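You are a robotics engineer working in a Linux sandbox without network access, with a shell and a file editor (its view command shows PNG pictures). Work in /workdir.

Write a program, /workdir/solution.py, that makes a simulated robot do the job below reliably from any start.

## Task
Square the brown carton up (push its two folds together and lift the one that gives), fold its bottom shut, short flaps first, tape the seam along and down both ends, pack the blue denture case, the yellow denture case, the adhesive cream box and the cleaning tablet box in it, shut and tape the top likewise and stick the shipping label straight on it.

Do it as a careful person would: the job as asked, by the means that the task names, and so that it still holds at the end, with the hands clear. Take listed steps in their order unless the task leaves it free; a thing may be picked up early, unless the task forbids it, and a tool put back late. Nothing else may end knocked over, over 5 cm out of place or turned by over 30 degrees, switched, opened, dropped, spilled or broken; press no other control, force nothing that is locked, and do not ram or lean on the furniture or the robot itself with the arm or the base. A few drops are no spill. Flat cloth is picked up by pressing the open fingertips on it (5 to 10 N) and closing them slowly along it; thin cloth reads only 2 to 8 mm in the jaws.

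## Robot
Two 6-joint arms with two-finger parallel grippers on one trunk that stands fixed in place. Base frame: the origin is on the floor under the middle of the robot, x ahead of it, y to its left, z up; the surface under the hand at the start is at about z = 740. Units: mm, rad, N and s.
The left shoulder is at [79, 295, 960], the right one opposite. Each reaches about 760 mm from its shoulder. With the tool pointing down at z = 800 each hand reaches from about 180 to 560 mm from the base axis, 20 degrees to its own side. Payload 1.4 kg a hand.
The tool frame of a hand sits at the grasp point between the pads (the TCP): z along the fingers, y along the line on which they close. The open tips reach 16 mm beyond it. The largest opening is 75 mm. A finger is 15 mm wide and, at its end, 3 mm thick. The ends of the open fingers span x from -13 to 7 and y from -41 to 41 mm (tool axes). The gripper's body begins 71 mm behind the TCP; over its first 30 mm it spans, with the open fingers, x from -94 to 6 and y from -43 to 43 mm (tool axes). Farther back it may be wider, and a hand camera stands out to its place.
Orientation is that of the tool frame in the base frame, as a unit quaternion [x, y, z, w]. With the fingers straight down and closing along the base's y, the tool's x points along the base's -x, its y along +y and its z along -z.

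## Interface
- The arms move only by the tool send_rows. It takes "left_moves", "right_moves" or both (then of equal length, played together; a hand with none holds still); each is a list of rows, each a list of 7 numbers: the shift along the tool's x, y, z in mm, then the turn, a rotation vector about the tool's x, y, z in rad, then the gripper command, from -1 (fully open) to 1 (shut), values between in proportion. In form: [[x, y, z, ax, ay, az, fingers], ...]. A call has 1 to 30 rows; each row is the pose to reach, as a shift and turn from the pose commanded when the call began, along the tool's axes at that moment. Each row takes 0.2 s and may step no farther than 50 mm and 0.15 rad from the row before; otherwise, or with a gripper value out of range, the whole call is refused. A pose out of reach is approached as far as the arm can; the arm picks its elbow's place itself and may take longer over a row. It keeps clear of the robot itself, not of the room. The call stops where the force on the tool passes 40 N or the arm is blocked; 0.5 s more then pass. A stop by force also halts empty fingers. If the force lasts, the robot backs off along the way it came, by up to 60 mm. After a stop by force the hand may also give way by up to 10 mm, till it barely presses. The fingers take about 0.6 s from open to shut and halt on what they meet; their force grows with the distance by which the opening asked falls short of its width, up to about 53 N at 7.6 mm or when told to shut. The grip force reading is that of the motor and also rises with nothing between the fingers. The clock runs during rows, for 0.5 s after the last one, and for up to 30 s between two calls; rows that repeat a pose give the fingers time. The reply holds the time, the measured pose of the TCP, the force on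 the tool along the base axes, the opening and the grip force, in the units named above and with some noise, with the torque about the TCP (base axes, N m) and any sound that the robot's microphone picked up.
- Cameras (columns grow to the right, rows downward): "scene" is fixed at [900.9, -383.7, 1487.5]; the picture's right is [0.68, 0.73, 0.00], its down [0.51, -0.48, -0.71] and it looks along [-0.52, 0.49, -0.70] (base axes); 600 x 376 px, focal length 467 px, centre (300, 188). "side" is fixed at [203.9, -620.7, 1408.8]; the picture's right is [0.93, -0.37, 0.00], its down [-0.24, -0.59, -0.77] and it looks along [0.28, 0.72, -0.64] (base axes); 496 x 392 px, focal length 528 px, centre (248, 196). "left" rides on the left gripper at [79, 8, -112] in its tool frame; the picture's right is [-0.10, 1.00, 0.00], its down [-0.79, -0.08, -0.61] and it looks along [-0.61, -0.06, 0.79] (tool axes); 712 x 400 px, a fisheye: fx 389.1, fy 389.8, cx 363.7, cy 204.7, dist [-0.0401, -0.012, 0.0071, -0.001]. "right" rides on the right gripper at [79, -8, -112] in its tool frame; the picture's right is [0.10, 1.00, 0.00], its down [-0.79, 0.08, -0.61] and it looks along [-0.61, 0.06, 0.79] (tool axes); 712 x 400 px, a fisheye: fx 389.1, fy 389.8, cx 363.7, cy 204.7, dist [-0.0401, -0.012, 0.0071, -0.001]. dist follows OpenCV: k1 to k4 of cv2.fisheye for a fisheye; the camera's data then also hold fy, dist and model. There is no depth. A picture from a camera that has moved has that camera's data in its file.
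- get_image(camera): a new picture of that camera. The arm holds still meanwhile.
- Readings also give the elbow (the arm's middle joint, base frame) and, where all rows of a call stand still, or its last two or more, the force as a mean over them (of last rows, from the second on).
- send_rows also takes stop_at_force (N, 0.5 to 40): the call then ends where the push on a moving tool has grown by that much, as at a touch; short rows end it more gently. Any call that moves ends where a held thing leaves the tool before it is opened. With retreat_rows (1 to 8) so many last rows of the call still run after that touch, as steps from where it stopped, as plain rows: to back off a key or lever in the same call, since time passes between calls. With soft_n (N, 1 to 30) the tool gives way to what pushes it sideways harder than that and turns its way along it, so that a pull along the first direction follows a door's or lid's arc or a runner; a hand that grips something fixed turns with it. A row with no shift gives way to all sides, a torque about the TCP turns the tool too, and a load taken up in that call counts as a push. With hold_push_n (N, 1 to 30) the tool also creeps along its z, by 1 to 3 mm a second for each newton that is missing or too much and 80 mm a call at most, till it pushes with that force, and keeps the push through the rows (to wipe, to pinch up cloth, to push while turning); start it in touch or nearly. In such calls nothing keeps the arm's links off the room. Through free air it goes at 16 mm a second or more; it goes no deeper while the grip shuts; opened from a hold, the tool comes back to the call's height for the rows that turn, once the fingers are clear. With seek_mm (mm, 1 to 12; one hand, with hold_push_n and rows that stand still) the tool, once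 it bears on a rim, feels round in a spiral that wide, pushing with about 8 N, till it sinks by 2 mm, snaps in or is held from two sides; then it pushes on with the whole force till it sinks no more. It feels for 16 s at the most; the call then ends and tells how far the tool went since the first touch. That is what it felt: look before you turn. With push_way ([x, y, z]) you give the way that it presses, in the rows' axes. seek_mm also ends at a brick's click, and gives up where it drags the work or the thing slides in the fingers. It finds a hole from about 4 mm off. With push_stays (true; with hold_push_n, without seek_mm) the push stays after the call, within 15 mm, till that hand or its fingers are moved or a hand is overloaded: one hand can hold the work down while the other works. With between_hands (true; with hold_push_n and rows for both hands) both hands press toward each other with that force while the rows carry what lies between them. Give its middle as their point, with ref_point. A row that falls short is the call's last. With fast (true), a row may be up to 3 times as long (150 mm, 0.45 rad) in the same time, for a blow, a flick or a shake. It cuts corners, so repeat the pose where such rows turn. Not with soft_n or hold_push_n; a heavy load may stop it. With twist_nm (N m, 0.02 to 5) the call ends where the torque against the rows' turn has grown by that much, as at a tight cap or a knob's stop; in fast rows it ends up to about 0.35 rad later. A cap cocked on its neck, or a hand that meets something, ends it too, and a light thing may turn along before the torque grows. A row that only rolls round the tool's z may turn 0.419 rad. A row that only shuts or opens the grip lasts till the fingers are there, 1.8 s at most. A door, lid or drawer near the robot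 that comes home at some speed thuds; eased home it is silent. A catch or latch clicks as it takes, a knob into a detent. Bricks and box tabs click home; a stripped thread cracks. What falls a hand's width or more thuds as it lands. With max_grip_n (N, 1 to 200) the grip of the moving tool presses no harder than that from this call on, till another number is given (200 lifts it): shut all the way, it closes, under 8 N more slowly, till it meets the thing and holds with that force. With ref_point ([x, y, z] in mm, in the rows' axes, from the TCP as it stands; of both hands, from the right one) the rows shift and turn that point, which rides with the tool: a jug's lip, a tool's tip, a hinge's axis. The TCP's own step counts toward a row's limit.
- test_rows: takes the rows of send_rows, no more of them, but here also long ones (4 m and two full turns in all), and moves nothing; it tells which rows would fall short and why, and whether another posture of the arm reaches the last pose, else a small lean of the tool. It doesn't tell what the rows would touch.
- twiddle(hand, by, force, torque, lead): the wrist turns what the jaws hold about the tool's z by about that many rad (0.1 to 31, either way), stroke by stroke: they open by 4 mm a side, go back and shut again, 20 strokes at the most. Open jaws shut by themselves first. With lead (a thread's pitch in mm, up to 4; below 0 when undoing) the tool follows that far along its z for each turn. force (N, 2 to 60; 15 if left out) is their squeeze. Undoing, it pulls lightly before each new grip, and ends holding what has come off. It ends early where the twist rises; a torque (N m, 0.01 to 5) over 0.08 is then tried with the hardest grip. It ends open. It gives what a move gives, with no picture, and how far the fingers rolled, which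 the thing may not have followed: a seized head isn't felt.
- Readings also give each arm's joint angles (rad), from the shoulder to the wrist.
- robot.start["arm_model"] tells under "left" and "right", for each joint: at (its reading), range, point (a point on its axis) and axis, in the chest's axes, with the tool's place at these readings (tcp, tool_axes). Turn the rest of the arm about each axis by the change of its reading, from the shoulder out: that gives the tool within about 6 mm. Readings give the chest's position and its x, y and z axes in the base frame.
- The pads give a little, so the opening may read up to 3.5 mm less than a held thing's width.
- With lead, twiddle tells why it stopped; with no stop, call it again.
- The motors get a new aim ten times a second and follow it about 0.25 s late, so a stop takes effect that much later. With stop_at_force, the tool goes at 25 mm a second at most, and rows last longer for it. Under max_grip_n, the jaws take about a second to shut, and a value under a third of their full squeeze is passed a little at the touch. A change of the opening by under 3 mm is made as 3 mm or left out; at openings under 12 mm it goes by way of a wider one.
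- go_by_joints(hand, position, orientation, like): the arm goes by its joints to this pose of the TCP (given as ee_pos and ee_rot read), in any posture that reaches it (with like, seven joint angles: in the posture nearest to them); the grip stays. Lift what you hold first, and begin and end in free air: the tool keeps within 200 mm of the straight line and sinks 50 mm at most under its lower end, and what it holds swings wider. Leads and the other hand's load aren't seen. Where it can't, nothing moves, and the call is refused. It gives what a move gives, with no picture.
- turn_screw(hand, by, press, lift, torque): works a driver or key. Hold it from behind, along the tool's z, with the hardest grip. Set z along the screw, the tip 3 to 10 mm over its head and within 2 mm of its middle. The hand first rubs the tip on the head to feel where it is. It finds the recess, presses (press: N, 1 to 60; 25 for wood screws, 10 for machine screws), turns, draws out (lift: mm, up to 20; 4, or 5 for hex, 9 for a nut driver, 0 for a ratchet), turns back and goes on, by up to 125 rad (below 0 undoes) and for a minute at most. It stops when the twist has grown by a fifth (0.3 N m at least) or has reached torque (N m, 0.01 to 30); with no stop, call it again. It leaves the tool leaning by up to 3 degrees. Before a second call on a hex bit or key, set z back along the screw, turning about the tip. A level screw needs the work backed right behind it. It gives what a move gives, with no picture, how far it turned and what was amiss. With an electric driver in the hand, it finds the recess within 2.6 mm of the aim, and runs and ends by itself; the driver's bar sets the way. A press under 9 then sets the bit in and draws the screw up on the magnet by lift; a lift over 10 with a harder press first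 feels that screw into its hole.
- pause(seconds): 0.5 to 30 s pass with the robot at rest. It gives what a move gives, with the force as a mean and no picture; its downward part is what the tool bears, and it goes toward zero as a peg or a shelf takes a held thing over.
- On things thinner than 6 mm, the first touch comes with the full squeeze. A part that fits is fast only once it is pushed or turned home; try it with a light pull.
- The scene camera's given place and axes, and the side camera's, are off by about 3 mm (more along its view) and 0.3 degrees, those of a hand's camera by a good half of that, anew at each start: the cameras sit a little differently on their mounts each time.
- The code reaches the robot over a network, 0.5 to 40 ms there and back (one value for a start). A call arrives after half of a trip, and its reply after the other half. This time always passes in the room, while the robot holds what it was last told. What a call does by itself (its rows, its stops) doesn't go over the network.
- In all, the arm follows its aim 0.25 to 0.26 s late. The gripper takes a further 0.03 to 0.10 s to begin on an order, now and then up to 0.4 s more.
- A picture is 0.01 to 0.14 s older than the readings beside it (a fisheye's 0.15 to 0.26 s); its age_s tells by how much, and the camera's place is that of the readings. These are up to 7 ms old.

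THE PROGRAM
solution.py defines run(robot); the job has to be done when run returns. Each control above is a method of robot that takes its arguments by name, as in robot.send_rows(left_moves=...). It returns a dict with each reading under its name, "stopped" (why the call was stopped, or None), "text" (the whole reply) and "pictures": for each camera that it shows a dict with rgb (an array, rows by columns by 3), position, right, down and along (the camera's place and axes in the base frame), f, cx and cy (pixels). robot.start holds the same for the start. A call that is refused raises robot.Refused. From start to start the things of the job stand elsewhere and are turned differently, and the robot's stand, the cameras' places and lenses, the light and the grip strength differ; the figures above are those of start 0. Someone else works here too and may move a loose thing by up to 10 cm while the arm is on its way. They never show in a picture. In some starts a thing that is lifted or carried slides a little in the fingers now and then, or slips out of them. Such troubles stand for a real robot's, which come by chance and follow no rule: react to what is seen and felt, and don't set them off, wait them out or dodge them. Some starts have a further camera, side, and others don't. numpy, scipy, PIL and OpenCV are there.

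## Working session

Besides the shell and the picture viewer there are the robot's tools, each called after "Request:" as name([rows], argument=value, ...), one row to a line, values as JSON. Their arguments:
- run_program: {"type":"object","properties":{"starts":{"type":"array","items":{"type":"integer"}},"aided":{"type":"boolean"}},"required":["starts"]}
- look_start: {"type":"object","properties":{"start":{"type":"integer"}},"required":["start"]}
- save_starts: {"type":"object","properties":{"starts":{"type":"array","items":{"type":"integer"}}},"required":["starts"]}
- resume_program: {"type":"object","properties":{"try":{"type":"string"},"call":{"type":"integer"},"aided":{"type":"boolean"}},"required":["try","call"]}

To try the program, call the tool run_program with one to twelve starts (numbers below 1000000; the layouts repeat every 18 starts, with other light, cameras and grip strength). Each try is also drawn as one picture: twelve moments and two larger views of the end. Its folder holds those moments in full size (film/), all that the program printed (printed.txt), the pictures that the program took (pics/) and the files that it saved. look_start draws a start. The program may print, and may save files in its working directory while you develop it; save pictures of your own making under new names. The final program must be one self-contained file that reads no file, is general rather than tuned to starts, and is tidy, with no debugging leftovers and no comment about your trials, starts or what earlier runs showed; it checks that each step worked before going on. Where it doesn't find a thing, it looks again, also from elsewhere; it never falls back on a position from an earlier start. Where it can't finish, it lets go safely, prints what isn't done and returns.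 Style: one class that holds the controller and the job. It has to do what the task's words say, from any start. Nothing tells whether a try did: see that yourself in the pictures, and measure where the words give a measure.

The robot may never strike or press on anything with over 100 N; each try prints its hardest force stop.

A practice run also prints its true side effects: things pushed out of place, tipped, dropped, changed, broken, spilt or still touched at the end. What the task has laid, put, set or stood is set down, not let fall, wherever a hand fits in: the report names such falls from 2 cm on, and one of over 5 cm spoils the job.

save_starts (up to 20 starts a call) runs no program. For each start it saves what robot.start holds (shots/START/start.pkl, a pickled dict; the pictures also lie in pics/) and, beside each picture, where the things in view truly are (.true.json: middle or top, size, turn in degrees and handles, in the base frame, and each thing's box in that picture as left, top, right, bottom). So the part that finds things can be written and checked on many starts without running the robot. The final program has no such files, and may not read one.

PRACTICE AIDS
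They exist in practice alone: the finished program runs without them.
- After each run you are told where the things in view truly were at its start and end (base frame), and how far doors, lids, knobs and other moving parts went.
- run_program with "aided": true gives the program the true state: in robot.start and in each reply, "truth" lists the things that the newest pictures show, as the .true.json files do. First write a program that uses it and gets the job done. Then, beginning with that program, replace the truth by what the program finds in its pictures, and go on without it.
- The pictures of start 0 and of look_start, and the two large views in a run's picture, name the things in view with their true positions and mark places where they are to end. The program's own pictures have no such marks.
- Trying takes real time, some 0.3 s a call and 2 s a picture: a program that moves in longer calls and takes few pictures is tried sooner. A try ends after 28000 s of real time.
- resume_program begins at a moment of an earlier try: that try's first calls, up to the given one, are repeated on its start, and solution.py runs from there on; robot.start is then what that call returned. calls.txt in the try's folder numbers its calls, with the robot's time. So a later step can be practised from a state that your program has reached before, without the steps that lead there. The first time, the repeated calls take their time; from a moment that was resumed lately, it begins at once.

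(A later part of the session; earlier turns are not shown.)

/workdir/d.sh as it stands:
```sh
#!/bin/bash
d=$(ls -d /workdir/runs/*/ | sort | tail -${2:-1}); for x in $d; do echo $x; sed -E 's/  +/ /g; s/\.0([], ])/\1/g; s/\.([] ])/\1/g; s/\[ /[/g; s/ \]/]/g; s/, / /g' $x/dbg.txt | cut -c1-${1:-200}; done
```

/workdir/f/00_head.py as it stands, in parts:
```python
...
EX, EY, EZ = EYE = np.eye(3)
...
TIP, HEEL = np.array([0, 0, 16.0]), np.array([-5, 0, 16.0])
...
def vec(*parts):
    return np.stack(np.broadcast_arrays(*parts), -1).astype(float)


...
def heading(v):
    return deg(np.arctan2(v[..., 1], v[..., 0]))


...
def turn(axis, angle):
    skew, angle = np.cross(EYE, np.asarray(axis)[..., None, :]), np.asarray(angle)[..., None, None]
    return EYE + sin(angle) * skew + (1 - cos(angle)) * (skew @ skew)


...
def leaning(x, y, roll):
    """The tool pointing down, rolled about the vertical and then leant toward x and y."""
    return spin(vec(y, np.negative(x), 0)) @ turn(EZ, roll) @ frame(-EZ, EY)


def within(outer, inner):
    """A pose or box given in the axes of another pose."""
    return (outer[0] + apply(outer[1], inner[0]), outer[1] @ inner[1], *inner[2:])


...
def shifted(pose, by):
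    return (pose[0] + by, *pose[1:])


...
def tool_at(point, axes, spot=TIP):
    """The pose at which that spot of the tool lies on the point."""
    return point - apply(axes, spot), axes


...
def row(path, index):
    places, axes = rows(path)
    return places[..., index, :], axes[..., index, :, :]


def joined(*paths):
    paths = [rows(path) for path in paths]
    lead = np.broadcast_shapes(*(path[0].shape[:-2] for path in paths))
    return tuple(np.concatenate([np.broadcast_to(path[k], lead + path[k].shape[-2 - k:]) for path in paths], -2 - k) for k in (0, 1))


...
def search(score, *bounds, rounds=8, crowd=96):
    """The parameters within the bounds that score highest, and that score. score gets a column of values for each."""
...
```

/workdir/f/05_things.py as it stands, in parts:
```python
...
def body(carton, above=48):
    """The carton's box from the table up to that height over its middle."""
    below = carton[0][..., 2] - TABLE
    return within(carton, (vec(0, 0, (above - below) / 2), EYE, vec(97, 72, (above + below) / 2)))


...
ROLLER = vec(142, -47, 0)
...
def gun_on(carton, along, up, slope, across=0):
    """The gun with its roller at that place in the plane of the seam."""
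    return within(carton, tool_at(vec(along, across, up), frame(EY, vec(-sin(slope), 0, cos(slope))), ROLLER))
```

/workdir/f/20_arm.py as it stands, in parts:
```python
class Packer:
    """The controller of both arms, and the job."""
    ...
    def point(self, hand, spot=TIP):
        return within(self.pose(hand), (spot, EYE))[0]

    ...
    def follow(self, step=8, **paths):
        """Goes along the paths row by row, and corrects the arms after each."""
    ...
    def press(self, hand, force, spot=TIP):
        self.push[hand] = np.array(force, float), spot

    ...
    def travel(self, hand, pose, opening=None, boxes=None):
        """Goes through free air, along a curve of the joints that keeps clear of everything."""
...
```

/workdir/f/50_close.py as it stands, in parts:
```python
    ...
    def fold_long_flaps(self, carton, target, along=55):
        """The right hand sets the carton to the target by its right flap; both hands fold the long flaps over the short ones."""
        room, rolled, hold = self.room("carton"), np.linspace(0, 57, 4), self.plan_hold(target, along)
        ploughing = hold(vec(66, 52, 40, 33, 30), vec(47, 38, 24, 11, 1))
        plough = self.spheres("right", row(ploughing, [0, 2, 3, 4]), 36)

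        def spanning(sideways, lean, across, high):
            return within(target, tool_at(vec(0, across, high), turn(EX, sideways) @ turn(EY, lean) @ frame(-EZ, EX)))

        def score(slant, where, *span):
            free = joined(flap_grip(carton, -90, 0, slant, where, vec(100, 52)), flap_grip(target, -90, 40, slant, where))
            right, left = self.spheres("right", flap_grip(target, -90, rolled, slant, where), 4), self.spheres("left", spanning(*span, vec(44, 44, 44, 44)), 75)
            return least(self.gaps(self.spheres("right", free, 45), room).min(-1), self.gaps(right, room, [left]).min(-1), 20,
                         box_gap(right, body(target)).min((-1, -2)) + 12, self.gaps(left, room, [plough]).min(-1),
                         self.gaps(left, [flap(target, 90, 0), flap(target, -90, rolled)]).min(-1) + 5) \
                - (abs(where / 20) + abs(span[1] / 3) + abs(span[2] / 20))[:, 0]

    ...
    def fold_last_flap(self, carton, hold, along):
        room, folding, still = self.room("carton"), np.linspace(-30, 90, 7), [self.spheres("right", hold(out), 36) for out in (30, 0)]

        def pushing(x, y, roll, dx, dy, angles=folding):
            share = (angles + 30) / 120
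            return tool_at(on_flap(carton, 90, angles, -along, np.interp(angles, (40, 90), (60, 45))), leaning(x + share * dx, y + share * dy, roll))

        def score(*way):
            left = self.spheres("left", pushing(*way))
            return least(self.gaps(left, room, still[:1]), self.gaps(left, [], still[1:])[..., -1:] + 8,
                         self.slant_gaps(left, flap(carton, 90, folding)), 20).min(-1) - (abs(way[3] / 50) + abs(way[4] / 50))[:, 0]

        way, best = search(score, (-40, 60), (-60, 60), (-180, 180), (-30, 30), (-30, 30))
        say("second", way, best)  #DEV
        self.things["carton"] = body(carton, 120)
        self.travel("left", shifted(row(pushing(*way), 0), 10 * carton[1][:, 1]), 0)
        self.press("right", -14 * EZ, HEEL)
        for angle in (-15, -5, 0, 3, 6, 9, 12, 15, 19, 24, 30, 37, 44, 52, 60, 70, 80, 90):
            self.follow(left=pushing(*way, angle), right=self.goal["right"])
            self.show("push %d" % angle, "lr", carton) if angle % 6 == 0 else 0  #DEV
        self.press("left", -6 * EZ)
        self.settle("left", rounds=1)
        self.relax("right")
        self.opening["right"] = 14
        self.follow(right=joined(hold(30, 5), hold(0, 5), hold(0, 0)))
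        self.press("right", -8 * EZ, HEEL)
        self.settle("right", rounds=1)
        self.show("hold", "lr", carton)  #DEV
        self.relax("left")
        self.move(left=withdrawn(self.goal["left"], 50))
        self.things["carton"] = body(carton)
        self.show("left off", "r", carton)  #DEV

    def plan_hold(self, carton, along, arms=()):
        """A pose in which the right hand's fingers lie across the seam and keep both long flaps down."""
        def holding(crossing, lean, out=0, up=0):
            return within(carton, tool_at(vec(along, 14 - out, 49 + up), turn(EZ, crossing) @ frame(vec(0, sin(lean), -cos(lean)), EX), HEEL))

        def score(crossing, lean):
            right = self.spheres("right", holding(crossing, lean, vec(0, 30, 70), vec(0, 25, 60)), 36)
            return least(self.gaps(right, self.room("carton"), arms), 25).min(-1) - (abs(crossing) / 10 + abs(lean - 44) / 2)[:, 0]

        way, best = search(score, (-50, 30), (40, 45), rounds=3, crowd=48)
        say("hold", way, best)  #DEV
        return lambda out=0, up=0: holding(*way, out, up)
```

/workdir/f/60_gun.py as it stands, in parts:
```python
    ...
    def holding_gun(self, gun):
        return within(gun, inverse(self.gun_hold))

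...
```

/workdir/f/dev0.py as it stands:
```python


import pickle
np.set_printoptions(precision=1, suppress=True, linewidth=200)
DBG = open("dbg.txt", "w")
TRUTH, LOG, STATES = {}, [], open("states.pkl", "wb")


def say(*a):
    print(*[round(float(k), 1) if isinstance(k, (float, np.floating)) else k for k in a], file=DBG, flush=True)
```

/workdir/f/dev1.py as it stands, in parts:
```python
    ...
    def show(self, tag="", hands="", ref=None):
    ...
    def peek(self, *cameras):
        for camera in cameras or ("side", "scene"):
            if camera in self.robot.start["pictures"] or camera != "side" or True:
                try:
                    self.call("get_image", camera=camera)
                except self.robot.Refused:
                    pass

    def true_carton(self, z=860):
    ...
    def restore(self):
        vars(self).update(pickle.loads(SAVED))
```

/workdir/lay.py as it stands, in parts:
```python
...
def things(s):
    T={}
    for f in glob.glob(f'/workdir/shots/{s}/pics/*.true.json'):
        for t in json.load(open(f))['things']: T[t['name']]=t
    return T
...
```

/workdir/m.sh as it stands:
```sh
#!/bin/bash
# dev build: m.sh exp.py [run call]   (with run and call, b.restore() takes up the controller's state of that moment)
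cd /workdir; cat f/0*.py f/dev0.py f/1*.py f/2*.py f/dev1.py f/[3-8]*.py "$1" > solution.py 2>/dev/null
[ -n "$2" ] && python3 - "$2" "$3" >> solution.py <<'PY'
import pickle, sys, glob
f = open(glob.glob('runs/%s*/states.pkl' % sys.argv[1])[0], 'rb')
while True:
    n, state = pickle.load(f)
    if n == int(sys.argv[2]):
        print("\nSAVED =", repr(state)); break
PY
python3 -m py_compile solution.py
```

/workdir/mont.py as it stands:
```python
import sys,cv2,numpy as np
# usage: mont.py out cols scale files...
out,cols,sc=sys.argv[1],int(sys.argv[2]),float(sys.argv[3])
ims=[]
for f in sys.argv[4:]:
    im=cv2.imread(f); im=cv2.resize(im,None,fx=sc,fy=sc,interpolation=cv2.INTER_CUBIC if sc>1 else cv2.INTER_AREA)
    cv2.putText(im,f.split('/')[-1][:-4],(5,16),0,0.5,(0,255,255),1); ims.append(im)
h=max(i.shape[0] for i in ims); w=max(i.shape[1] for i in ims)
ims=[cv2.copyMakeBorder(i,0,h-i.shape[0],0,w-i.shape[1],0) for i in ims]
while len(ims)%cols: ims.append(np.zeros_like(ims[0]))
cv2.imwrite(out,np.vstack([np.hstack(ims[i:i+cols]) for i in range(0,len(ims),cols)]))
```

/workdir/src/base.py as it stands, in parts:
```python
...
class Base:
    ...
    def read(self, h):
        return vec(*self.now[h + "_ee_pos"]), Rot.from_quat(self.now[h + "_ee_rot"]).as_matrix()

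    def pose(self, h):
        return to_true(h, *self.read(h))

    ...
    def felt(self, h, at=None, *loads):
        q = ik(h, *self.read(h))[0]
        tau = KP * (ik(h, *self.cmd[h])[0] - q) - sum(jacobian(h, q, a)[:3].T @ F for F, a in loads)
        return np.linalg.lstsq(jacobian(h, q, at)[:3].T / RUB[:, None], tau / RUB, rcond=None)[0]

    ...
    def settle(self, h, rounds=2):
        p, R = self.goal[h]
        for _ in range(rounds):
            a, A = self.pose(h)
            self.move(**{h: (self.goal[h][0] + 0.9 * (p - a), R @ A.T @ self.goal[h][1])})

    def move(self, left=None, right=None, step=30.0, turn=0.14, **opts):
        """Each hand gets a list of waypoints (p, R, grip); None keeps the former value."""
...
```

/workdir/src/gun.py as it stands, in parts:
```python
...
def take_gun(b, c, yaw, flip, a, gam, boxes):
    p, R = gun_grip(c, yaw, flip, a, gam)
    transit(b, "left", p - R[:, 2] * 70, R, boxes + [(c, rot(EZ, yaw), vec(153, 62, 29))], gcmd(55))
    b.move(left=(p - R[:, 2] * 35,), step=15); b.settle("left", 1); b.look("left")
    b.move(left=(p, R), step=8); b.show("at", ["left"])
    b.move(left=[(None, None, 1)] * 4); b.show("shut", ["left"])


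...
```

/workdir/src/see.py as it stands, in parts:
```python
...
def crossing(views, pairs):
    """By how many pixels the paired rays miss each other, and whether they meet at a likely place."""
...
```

```bash
cd /workdir && ./d.sh 230; ls runs/043_start5/pics | grep png
```

```text
/workdir/runs/043_start5/
hold [-10 45] 22.5
196 bbf=90 Ftf=2 lbf=96 lw=90 rbf=96 [392 63 901] -153 t90 |r [53.2 -15.3 43.8] e [-1.8 0.7 -6.2] 0.9 F [0.6 0.2 -7.5]
197 bbf=90 lbf=90 lw=90 rbf=90 [392 62 901] -153 t90 |r [53.3 -15.3 44.2] e [-1.7 0.7 -5.8] 1.1 F [0.6 0.2 -7.8]
second [18.1 -57.8 -45.2 0.5 -0] 16.6
205 push 0 bbf=90 btf=3 Fbf=3 lbf=90 lw=90 rbf=90 [394 58 901] -153 t90 |l [55.7 75.2 110.2] e [0.7 2.2 2.2] 0.6 F [-0.2 0.1 0.8] |r [54.4 -15.7 41.4] e [-0.6 0.3 -8.6] 0.7 F [2.4 2.4 -20.8]
207 push 6 bbf=90 btf=7 Fbf=6 lbf=90 lw=90 rbf=90 [397 54 901] -153 t90 |l [55.4 66 112] e [0.4 -0.7 4] 0.7 F [-0.4 0.4 0.2] |r [54.9 -15.4 42] e [-0.1 0.6 -8] 0.4 F [3.5 2.7 -19.6]
209 push 12 bbf=90 btf=9 Fbf=8 lbf=90 lw=90 rbf=90 [398 51 900] -153 t90 |l [55.2 60 111.4] e [0.2 -0.5 4.1] 0.7 F [-0 -1.2 -1.9] |r [55.7 -15.2 43.2] e [0.7 0.8 -6.8] 0.2 F [3.8 2.5 -17.7]
212 push 24 bbf=90 btf=12 Fbf=15 lbf=90 lw=90 rbf=90 [400 47 900] -153 t90 |l [55.6 46.5 108.7] e [0.6 -1.8 4.6] 1.2 F [-0.1 -1.3 -4.1] |r [55.2 -15.9 42.8] e [0.2 0.1 -7.2] 0.2 F [3.7 2.1 -16.1]
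213 push 30 bbf=90 btf=13 Fbf=20 lbf=90 lw=90 rbf=90 [400 47 900] -153 t90 |l [55.7 39.9 106.8] e [0.7 -2.7 5.4] 1.7 F [0 -0.9 -4.5] |r [55.3 -16.6 42.9] e [0.3 -0.6 -7.1] 0.4 F [3.4 2.1 -15.7]
218 push 60 bbf=90 btf=19 Fbf=34 lbf=90 lw=90 rbf=90 [405 38 899] -153 t91 |l [53.2 29.7 76.5] e [-1.8 5 -1.1] 1.6 F [-0.2 -9 1.2] |r [55.7 -24 41.7] e [0.7 -8 -8.3] 1.4 F [5.6 11 -15.9]
224 push 90 bbf=90 btf=12 Fbf=73 lbf=90 lw=90 rbf=90 [400 47 900] -153 t91 |l [57.7 21.7 62.8] e [2.7 -3.3 11.8] 2.4 F [0.5 1.2 -7.3] |r [56.1 -11.1 42.3] e [1.1 4.9 -7.7] 1 F [2.1 4 -10.7]
232 hold bbf=90 btf=8 Fbf=73 Ftf=2 lbf=90 lw=87 rbf=90 [402 50 901] -150 t90 |l [54.2 39.8 55.6] e [-0.8 14.8 4.6] 4 F [0.1 -7.2 -21.7] |r [59.4 -3.9 44.1] e [4.4 -17.9 -4.9] 2.4 F [1.5 13.1 -7.4]
233 left off bbf=90 Fbf=48 Ftf=17 lbf=89 lw=87 rbf=89 [391 69 899] -150 t89 |r [55.8 18.8 43.5] e [0.8 4.8 -5.5] 1 F [-1.4 6.2 -3.9]
gun width 21.9
travel left -16 [2 20 37 44 41 46 40]
253 over bbf=88 Fbf=41 lbf=89 lw=87 rbf=89 [389 78 899] -153 t89 |l [-130.9 -1.1 88.9] e [-0.9 -1.1 -1.1] 0.5 F [0.7 1.6 -1.7] |r [54.5 25.8 43.2] e [-0.5 11.8 -5.8] 1 F [-2.3 3.9 -2.7]
259 before bbf=88 Fbf=41 lbf=89 lw=87 rbf=89 [389 78 899] -153 t89 |l [-122.3 -0.1 4.2] e [-0.3 -0.1 -0.8] 0.2 F [0.6 3.2 0.8] |r [54.5 25.8 43.2] e [-0.5 11.8 -5.8] 1 F [-2.3 3.9 -2.7]
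[70.6 74 68 49.9 30.7 11.3 -7.5]
{'name': 'red tape gun' 'centre': [282 -4 1015] 'size': [307 125 58] 'yaw': -151 'tilt': 91 'foot_top_z': [851 1180] 'handles': [[318 15 1102]]} [283.2 0.1 1013.5]
270_side.png
271_scene.png
272_right.png
297_side.png
298_scene.png
299_left.png
300_right.png
```

```bash
cd /workdir && python3 mont.py v/m.png 2 1.0 runs/043_start5/pics/27[012]*.png runs/043_start5/pics/29[789]*.png
```

```text
(no output)
```

View /workdir/v/m.png

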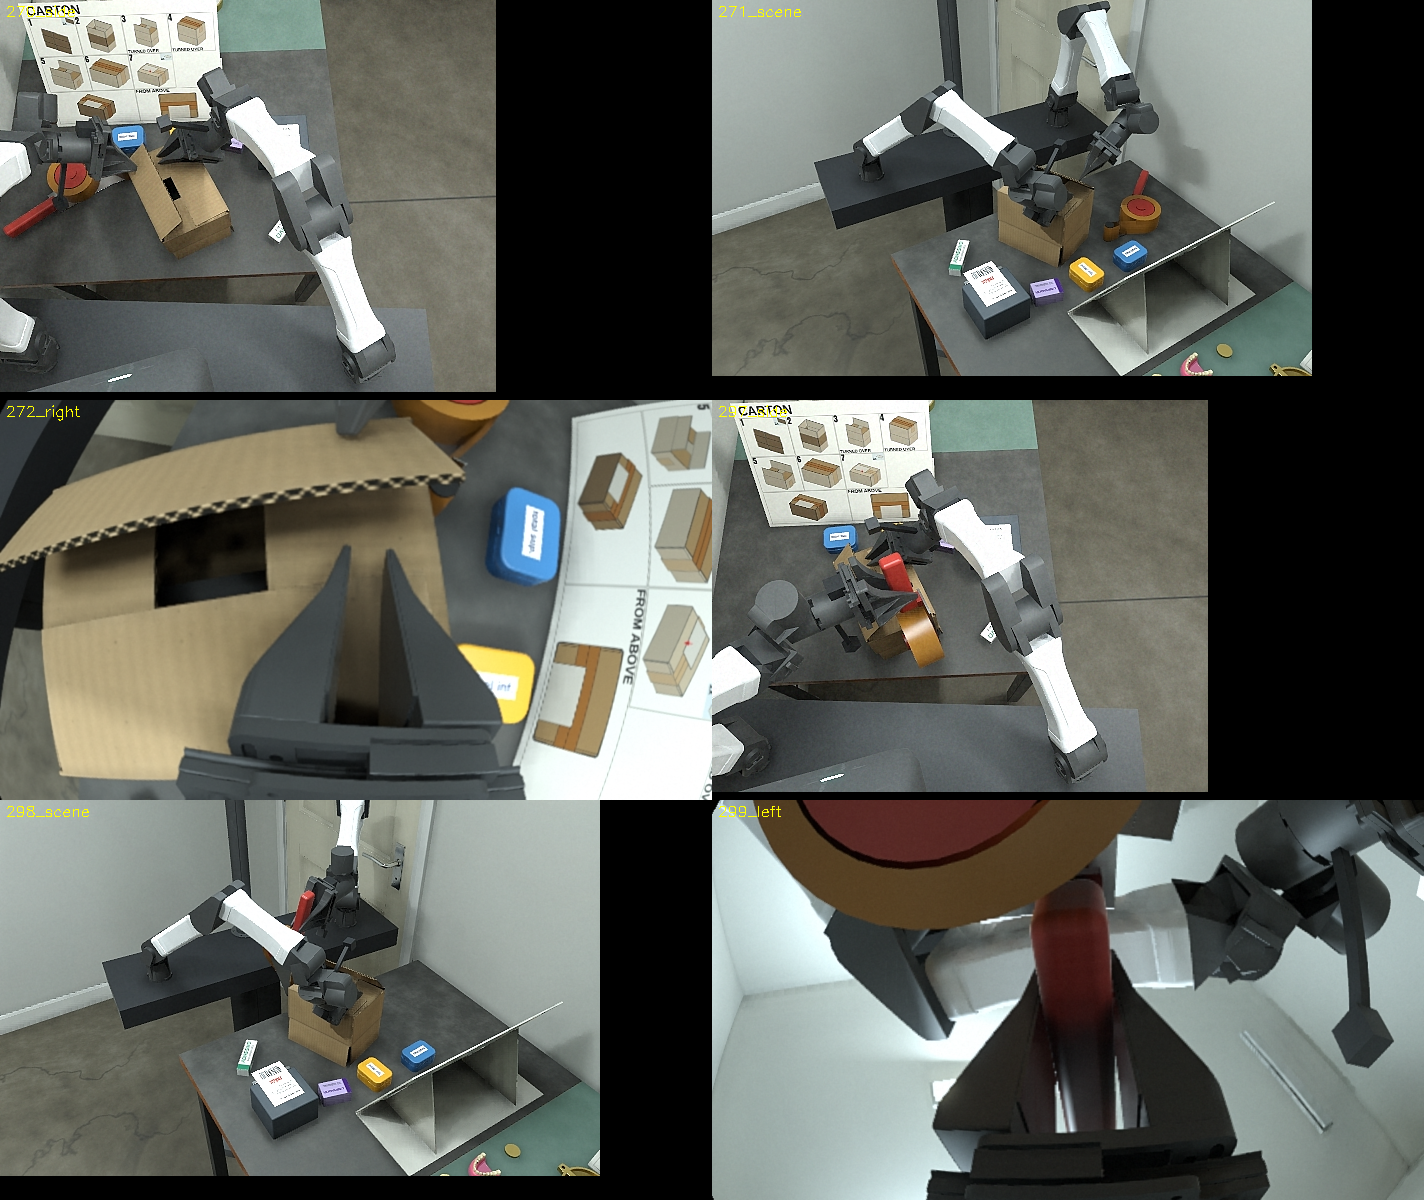

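```bash
cd /workdir && cat > x3.py <<'EOF'


def run(robot):
    b = Packer(robot)
    b.restore()
    target = vec(400, 60, 860), turn(EZ, 27)
    def log(tag):
        T = TRUTH
        c = (vec(*T["inside"]["top"]) - target[0]) @ target[1]
        r = (b.point("right", HEEL) - target[0]) @ target[1]
        say(b.calls, tag, "c", c, T["inside"]["yaw"], "rel", r - c, "F", b.felt("right", HEEL) @ target[1], "L", b.felt("left") @ target[1], T["back top flap"]["now"] if "back top flap" in T else "", T["front top flap"]["now"] if "front top flap" in T else "")
    for k in range(3):
        b.move(right=row(b.goal["right"], [0] * 10)); log("8N")
    b.press("right", -14 * EZ, HEEL)
    for k in range(4):
        b.move(right=row(b.goal["right"], [0] * 10)); log("14N")
    b.things["carton"] = body(target, 120)
    P = lambda y: tool_at(within(target, (vec(55, y, 35), EYE))[0], leaning(18, -58, -45))
    b.travel("left", P(95), 0)
    b.follow(left=P(78))
    for f in (2, 4, 6):
        b.press("left", -f * target[1][:, 1])
        b.press("right", f * target[1][:, 1] - 14 * EZ, HEEL)
        for k in range(4):
            b.move(right=row(b.goal["right"], [0] * 10), left=b.goal["left"]); log("push %d" % f)
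    b.peek("right", "left")
EOF
./m.sh x3.py 043 197
```

```text
(no output)
```

Request:
resume_program(try="043_start5", call=197, aided=true)

```text
start 5: the program ran to its end; ended at 363 s after 25 calls; force stops 0; side effects: pk carton is still touched; pk carton back bottom is still touched; picture: runs/044_start5/film.png
truly, at the start (base frame, mm): blue denture case middle [568.0, 219.0, 758.0], turned -82.0 degrees; brown carton inside top [348.0, 178.0, 813.0], turned -86.0 degrees; yellow denture case middle [569.0, 84.0, 758.0], turned 11.0 degrees; adhesive cream box middle [366.0, -171.0, 752.0], turned 144.0 degrees; cleaning tablet box middle [573.0, -31.0, 757.0], turned -102.0 degrees; shipping label middle [530.0, -160.0, 815.0], turned -86.0 degrees; brown carton left bottom flap middle [308.0, 200.0, 748.0], turned to 0.0 degrees (shut 90.0, open 0.0); brown carton left wall middle [388.0, 206.0, 748.0], turned to 2.0 degrees (shut 90.0, open 0.0); brown carton front bottom flap middle [306.0, 175.0, 742.0], turned to 0.0 degrees (shut 90.0, open 0.0); brown carton left top flap middle [468.0, 211.0, 748.0], turned to 0.0 degrees (shut 90.0, open 0.0); brown carton front top flap middle [474.0, 187.0, 742.0], turned to 0.0 degrees (shut 90.0, open 0.0); brown carton back bottom flap middle [316.0, 35.0, 751.0], turned to 0.0 degrees (shut 90.0, open 0.0); brown carton back wall middle [400.0, 41.0, 751.0], turned to 178.0 degrees (shut 90.0, open 0.0); red tape gun middle [418.0, 395.0, 769.0], turned 9.0 degrees; brown carton right bottom flap middle [322.0, 10.0, 744.0], turned to -0.0 degrees (shut 90.0, open 0.0); brown carton right wall middle [402.0, 16.0, 744.0], turned to 2.0 degrees (shut 90.0, open 0.0)
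truly, at the end (base frame, mm): brown carton middle [364.0, 118.0, 859.0], turned -153.0 degrees; blue denture case middle [568.0, 218.0, 758.0], turned -82.0 degrees; brown carton inside top [397.0, 54.0, 901.0], turned -153.0 degrees; yellow denture case middle [569.0, 84.0, 758.0], turned 11.0 degrees; adhesive cream box middle [366.0, -171.0, 752.0], turned 144.0 degrees; cleaning tablet box middle [573.0, -31.0, 757.0], turned -102.0 degrees; shipping label middle [530.0, -160.0, 815.0], turned -86.0 degrees; brown carton left bottom flap middle [451.0, 82.0, 903.0], turned to 90.2 degrees (shut 90.0, open 0.0); brown carton back bottom flap middle [414.0, 22.0, 907.0], turned to 90.4 degrees (shut 90.0, open 0.0); brown carton left wall middle [483.0, 98.0, 859.0], turned to 90.1 degrees (shut 90.0, open 0.0); brown carton front bottom flap middle [363.0, 118.0, 943.0], turned to -1.2 degrees (shut 90.0, open 0.0); brown carton back wall middle [430.0, -10.0, 859.0], turned to 89.9 degrees (shut 90.0, open 0.0); brown carton right bottom flap middle [343.0, 26.0, 903.0], turned to 90.0 degrees (shut 90.0, open 0.0); brown carton front top flap middle [362.0, 120.0, 775.0], turned to -4.7 degrees (shut 90.0, open 0.0); brown carton left top flap middle [483.0, 98.0, 779.0], turned to 0.0 degrees (shut 90.0, open 0.0); brown carton back top flap middle [428.0, -6.0, 775.0], turned to 7.5 degrees (shut 90.0, open 0.0)
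truly, parts that move: brown carton left bottom flap turns from 90 (shut) to 0 (open) degrees: 0 at the start, 0 to 96.6 on the way, 90.2 at the end; brown carton left wall turns from 90 (shut) to 0 (open) degrees: 2 at the start, 2 to 90.1 on the way, 90.1 at the end; brown carton front bottom flap turns from 90 (shut) to 0 (open) degrees: 0 at the start, -1.3 to 0 on the way, -1.2 at the end; brown carton left top flap turns from 90 (shut) to 0 (open) degrees: 0 at the start, 0 to 0 on the way, 0 at the end; brown carton front top flap turns from 90 (shut) to 0 (open) degrees: 0 at the start, -4.8 to 2.6 on the way, -4.7 at the end; brown carton back bottom flap turns from 90 (shut) to 0 (open) degrees: 0 at the start, 0 to 90.8 on the way, 90.4 at the end; brown carton back wall turns from 90 (shut) to 0 (open) degrees: 178 at the start, 89.9 to 178 on the way, 89.9 at the end; brown carton right bottom flap turns from 90 (shut) to 0 (open) degrees: -0 at the start, -0 to 96.3 on the way, 90 at the end
```

```bash
cd /workdir && ./d.sh 230
```

```text
/workdir/runs/044_start5/
198 8N c [-6.2 5.4 41] -153 rel [59.2 -20.6 3.1] F [0.6 0.2 -7.7] L [-0.2 1.8 2.8] -0.1 
199 8N c [-6.2 5.4 41] -153 rel [59.2 -20.6 3.1] F [0.6 0.2 -7.7] L [-0.2 1.8 2.8] -0.1 
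200 8N c [-6.2 5.4 41] -153 rel [59.2 -20.6 3.1] F [0.6 0.2 -7.7] L [-0.2 1.8 2.8] -0.1 
201 14N c [-6.2 5.4 41] -153 rel [58 -24.8 0.8] F [0.3 0.6 -13.6] L [-0.2 1.8 2.8] -0.1 
202 14N c [-6.2 5.4 41] -153 rel [58.3 -25.5 0.9] F [0.1 0.8 -13.7] L [-0.2 1.8 2.8] -0.1 
203 14N c [-6.2 5.4 41] -153 rel [58.3 -25.5 0.9] F [0.1 0.8 -13.7] L [-0.2 1.8 2.8] -0.1 
204 14N c [-6.2 5.4 41] -153 rel [58.3 -25.5 0.9] F [0.1 0.8 -13.7] L [-0.2 1.8 2.8] -0.1 
209 push 2 c [-6.3 -1.3 41] -153 rel [58.2 -15.5 1.6] F [0.1 1.9 -13.4] L [-0.3 0.5 1.6] 5.3 -2.9
210 push 2 c [-6.3 -1.3 41] -153 rel [58.2 -15.5 1.6] F [0.1 1.9 -13.4] L [-0.3 0.5 1.6] 5.3 -2.9
211 push 2 c [-6.3 -1.3 41] -153 rel [58.2 -15.5 1.6] F [0.1 1.9 -13.4] L [-0.3 0.5 1.6] 5.3 -2.9
212 push 2 c [-6.3 -1.3 41] -153 rel [58.2 -15.5 1.6] F [0.1 1.9 -13.4] L [-0.3 0.5 1.6] 5.3 -2.9
213 push 4 c [-5.4 -4 41] -153 rel [55.6 -6.7 1.2] F [0 2.4 -13.1] L [-0.2 0.6 2.6] 7.2 -4.8
214 push 4 c [-5.4 -4 41] -153 rel [55.6 -6.7 1.2] F [0 2.4 -13.1] L [-0.2 0.6 2.6] 7.2 -4.7
215 push 4 c [-5.4 -4 41] -153 rel [55.6 -6.7 1.2] F [0 2.4 -13.1] L [-0.2 0.6 2.6] 7.2 -4.7
216 push 4 c [-5.4 -4 41] -153 rel [55.6 -6.7 1.2] F [0 2.4 -13.1] L [-0.2 0.6 2.6] 7.2 -4.7
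217 push 6 c [-5.4 -4 41] -153 rel [55.7 -6.6 1.4] F [-0.1 4.3 -13.1] L [-0.4 -0.7 2.8] 7.5 -4.7
218 push 6 c [-5.4 -4 41] -153 rel [55.7 -6.6 1.4] F [-0.1 4.3 -13.1] L [-0.5 -0.6 2.8] 7.5 -4.7
219 push 6 c [-5.4 -4 41] -153 rel [55.7 -6.6 1.4] F [-0.1 4.3 -13.1] L [-0.5 -0.6 2.8] 7.5 -4.7
220 push 6 c [-5.4 -4 41] -153 rel [55.7 -6.6 1.4] F [-0.1 4.3 -13.1] L [-0.5 -0.6 2.8] 7.5 -4.7
```

```bash
cd /workdir
python3 - <<'EOF'
s = open('f/50_close.py').read()
s = s.replace("(40, 90), (60, 45)", "(40, 90), (60, 54)")
s = s.replace('''        self.press("right", -14 * EZ, HEEL)
        for angle in (-15, -5, 0, 3, 6, 9, 12, 15, 19, 24, 30, 37, 44, 52, 60, 70, 80, 90):''', '''        self.press("right", -11 * EZ, HEEL)
        for angle in (-15, -5, 0, 4, 8, 12, 18, 24, 30, 37, 44, 52, 60, 70, 80, 90):''')
s = s.replace('''        self.opening["right"] = 14
        self.follow(right=joined(hold(30, 5), hold(0, 5), hold(0, 0)))''', '''        self.follow(right=joined(hold(20, 8), hold(0, 8, 38), hold(0, 0, 38)))''')
s = s.replace("hold(out), 36) for out in (30, 0)]", "hold(*way), 36) for way in ((20, 0), (0, 0, 38))]")
s = s.replace("vec(66, 52, 40, 33, 30)", "vec(66, 52, 40, 33, 24)")
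s = s.replace("def holding(crossing, lean, out=0, up=0):", "def holding(crossing, out=0, up=0, lean=45):").replace("49 + up", "46 + up")
s = s.replace("def score(crossing, lean):", "def score(crossing):").replace("holding(crossing, lean, vec(0, 30, 70), vec(0, 25, 60))", "holding(crossing, vec(0, 20, 30, 70), vec(0, 0, 25, 60), vec(38, 45, 45, 45))")
s = s.replace("(abs(crossing) / 10 + abs(lean - 44) / 2)[:, 0]", "abs(crossing[:, 0]) / 3").replace("search(score, (-50, 30), (40, 45), rounds=3, crowd=48)", "search(score, (-30, 30), rounds=1, crowd=12)")
s = s.replace("return lambda out=0, up=0: holding(*way, out, up)", "return lambda *place: holding(*way, *place)")
open('f/50_close.py','w').write(s)
EOF
cat > x2.py <<'EOF'


def run(robot):
    b = Packer(robot)
    b.restore()
    gun = b.things["gun"][:2]
    target = vec(394, 57, 859), turn(EZ, 27)
    hold = b.plan_hold(target, 58)
    b.follow(right=hold(22, 0))
    b.fold_last_flap(target, hold, 58)
    b.peek("right")
    b.take_gun(gun, 1)
    b.follow(15, left=shifted(b.goal["left"], 45 * EZ))
    carton = b.true_carton(859); say(carton[0], heading(carton[1][:, 0]))
    spot = within(b.gun_hold, (ROLLER, EYE))[0]
    b.travel("left", b.holding_gun(gun_on(carton, -130, 90, 75)))
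    b.press("left", (0, 0, 0), spot)
    b.settle("left"); b.show("over", "lr", carton)
    b.follow(15, left=b.holding_gun(gun_on(carton, -122, 5, 75))); b.show("before", "lr", carton)
    b.peek("side", "scene", "right"); say(TRUTH["red tape gun"], within(b.pose("left"), b.gun_hold)[0])
EOF
./m.sh x2.py 043 197
```

```text
(no output)
```

Request:
resume_program(try="043_start5", call=197, aided=true)

```text
start 5: the program ran to its end; ended at 375 s after 67 calls; force stops 0; side effects: pk gun is still touched; pk carton back bottom is still touched; picture: runs/045_start5/film.png
truly, at the start (base frame, mm): blue denture case middle [568.0, 219.0, 758.0], turned -82.0 degrees; brown carton inside top [348.0, 178.0, 813.0], turned -86.0 degrees; yellow denture case middle [569.0, 84.0, 758.0], turned 11.0 degrees; adhesive cream box middle [366.0, -171.0, 752.0], turned 144.0 degrees; cleaning tablet box middle [573.0, -31.0, 757.0], turned -102.0 degrees; shipping label middle [530.0, -160.0, 815.0], turned -86.0 degrees; brown carton left bottom flap middle [308.0, 200.0, 748.0], turned to 0.0 degrees (shut 90.0, open 0.0); brown carton left wall middle [388.0, 206.0, 748.0], turned to 2.0 degrees (shut 90.0, open 0.0); brown carton front bottom flap middle [306.0, 175.0, 742.0], turned to 0.0 degrees (shut 90.0, open 0.0); brown carton left top flap middle [468.0, 211.0, 748.0], turned to 0.0 degrees (shut 90.0, open 0.0); brown carton front top flap middle [474.0, 187.0, 742.0], turned to 0.0 degrees (shut 90.0, open 0.0); brown carton back bottom flap middle [316.0, 35.0, 751.0], turned to 0.0 degrees (shut 90.0, open 0.0); brown carton back wall middle [400.0, 41.0, 751.0], turned to 178.0 degrees (shut 90.0, open 0.0); red tape gun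 middle [418.0, 395.0, 769.0], turned 9.0 degrees; brown carton right bottom flap middle [322.0, 10.0, 744.0], turned to -0.0 degrees (shut 90.0, open 0.0); brown carton right wall middle [402.0, 16.0, 744.0], turned to 2.0 degrees (shut 90.0, open 0.0)
truly, at the end (base frame, mm): brown carton middle [342.0, 152.0, 857.0], turned -151.0 degrees; blue denture case middle [568.0, 218.0, 758.0], turned -82.0 degrees; brown carton inside top [376.0, 90.0, 900.0], turned -151.0 degrees; yellow denture case middle [569.0, 84.0, 758.0], turned 11.0 degrees; adhesive cream box middle [366.0, -171.0, 752.0], turned 144.0 degrees; cleaning tablet box middle [573.0, -31.0, 757.0], turned -102.0 degrees; shipping label middle [530.0, -160.0, 815.0], turned -86.0 degrees; brown carton left bottom flap middle [430.0, 119.0, 902.0], turned to 90.0 degrees (shut 90.0, open 0.0); brown carton back bottom flap middle [393.0, 58.0, 906.0], turned to 90.3 degrees (shut 90.0, open 0.0); brown carton front bottom flap middle [353.0, 132.0, 931.0], turned to 43.1 degrees (shut 90.0, open 0.0); brown carton left wall middle [461.0, 135.0, 858.0], turned to 89.9 degrees (shut 90.0, open 0.0); red tape gun middle [258.0, 33.0, 1015.0], turned -150.0 degrees; brown carton back wall middle [411.0, 26.0, 859.0], turned to 90.1 degrees (shut 90.0, open 0.0); brown carton right bottom flap middle [322.0, 60.0, 902.0], turned to 90.0 degrees (shut 90.0, open 0.0); brown carton left top flap middle [462.0, 134.0, 778.0], turned to 0.1 degrees (shut 90.0, open 0.0); brown carton right wall middle [292.0, 42.0, 858.0], turned to 89.9 degrees (shut 90.0, open 0.0)
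truly, parts that move: brown carton left bottom flap turns from 90 (shut) to 0 (open) degrees: 0 at the start, 0 to 99.6 on the way, 90 at the end; brown carton left wall turns from 90 (shut) to 0 (open) degrees: 2 at the start, 2 to 90.1 on the way, 89.9 at the end; brown carton front bottom flap turns from 90 (shut) to 0 (open) degrees: 0 at the start, -1.3 to 75.3 on the way, 43.1 at the end; brown carton left top flap turns from 90 (shut) to 0 (open) degrees: 0 at the start, 0 to 0.2 on the way, 0.1 at the end; brown carton front top flap turns from 90 (shut) to 0 (open) degrees: 0 at the start, 0 to 5.3 on the way, 5.3 at the end; brown carton back bottom flap turns from 90 (shut) to 0 (open) degrees: 0 at the start, 0 to 91 on the way, 90.3 at the end; brown carton back wall turns from 90 (shut) to 0 (open) degrees: 178 at the start, 89.9 to 178 on the way, 90.1 at the end; brown carton right bottom flap turns from 90 (shut) to 0 (open) degrees: -0 at the start, -0 to 99.1 on the way, 90 at the end
```

```bash
cd /workdir && ./d.sh 230; python3 mont.py v/m.png 2 1.0 $(ls -t runs/045_start5/pics/*.png | sort | tail -6 | grep -v -e 'xx')
```

```text
/workdir/runs/045_start5/
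hold [-9] 22.0
second [22.2 -60 -49.9 -2.3 -3.3] 12.8
207 push 0 bbf=90 btf=3 Fbf=3 lbf=90 lw=90 rbf=90 [394 58 901] -153 t90 |l [58.4 73.8 108.7] e [0.4 0.8 0.7] 0.6 F [-0.3 0.8 0.7] |r [57.7 -9 42.6] e [-0.3 -1 -3.4] 0.5 F [2.2 1 -17.2]
210 push 12 bbf=90 btf=8 Fbf=8 lbf=90 lw=90 rbf=90 [397 52 901] -153 t90 |l [57.9 61.8 107.2] e [-0.1 1.4 -0.1] 0.3 F [-0.2 -0.7 0.4] |r [58.6 -8.1 43.2] e [0.6 -0.1 -2.8] 1 F [2.1 0.8 -15.2]
211 push 18 bbf=90 btf=9 Fbf=12 lbf=90 lw=90 rbf=90 [398 52 901] -153 t90 |l [56.7 56.5 105.7] e [-1.3 2.2 -0.3] 0.6 F [-0 -1.7 0.4] |r [58.5 -8 43.4] e [0.5 0 -2.6] 1 F [2.2 0.6 -14.7]
212 push 24 bbf=90 btf=11 Fbf=15 lbf=90 lw=90 rbf=90 [399 49 900] -153 t90 |l [59.6 49.7 103.9] e [1.6 1.3 -0.2] 0.3 F [-0.2 -3.1 -0.7] |r [59 -11.8 43.1] e [1 -3.8 -2.9] 0.9 F [2.2 1.5 -13.8]
213 push 30 bbf=90 btf=12 Fbf=21 lbf=90 lw=90 rbf=90 [400 48 900] -153 t90 |l [57.6 40.6 104.8] e [-0.4 -2 3.4] 0.7 F [-0.2 -1.8 -0.6] |r [58.8 -12.2 42.8] e [0.8 -4.2 -3.2] 0.8 F [2.3 2.3 -13.9]
219 push 60 bbf=90 btf=7 Fbf=59 lbf=90 lw=90 rbf=90 [397 54 901] -153 t90 |l [59.2 19.4 81.7] e [1.2 -2.2 2.3] 0.6 F [0 0.2 -4.3] |r [58.3 -4.6 42.6] e [0.3 3.4 -3.4] 0.2 F [1.5 2.7 -13.9]
225 push 90 bbf=90 btf=9 Fbf=74 lbf=90 lw=90 rbf=90 [398 52 901] -153 t90 |l [58.5 9.5 67.6] e [0.5 -6.5 16.6] 3.9 F [1.5 0.6 -10.8] |r [59.6 -9.9 43.1] e [1.6 -1.9 -2.9] 0.4 F [-0 1 -12.8]
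234 hold bbf=91 Fbf=75 Ftf=5 lbf=99 lw=90 rbf=99 [393 62 901] -153 t90 |l [54.2 30.3 57.4] e [-3.8 14.3 6.4] 5 F [0.7 -6.7 -25.1] |r [59.7 4.7 45.1] e [1.7 -9.3 -0.9] 1.5 F [2.1 11.2 -5]
235 left off bbf=90 Fbf=68 lbf=90 lw=89 rbf=90 [381 84 899] -153 t88 |r [58.6 28.2 44.5] e [0.6 14.2 -1.5] 1.2 F [-0.9 4.5 -1.7]
gun width 21.9
[375.6 92.8 859] 26.0
travel left -16 [2 18 46 42 37 62 34]
255 over bbf=90 Fbf=43 lbf=90 lw=89 rbf=90 [376 90 900] -151 t89 |l [-129.7 -3.6 89.8] e [0.4 -3.6 -0.2] 0.7 F [0.9 3.7 -0.4] |r [54 5.4 42.9] e [-4.7 30.6 -3.1] 3.2 F [-2.2 -0 -0.1]
261 before bbf=90 Fbf=43 lbf=90 lw=89 rbf=90 [376 90 900] -151 t89 |l [-120.1 -2.1 5.1] e [1.9 -2.1 0.1] 0.5 F [0.4 4.7 1.5] |r [54 5.4 42.9] e [-4.7 30.6 -3.1] 3.2 F [-2.2 -0 -0.1]
{'name': 'red tape gun' 'centre': [258 33 1015] 'size': [307 125 58] 'yaw': -150 'tilt': 91 'foot_top_z': [851 1180] 'handles': [[294 52 1101]]} [259.6 35.2 1013.4]
```

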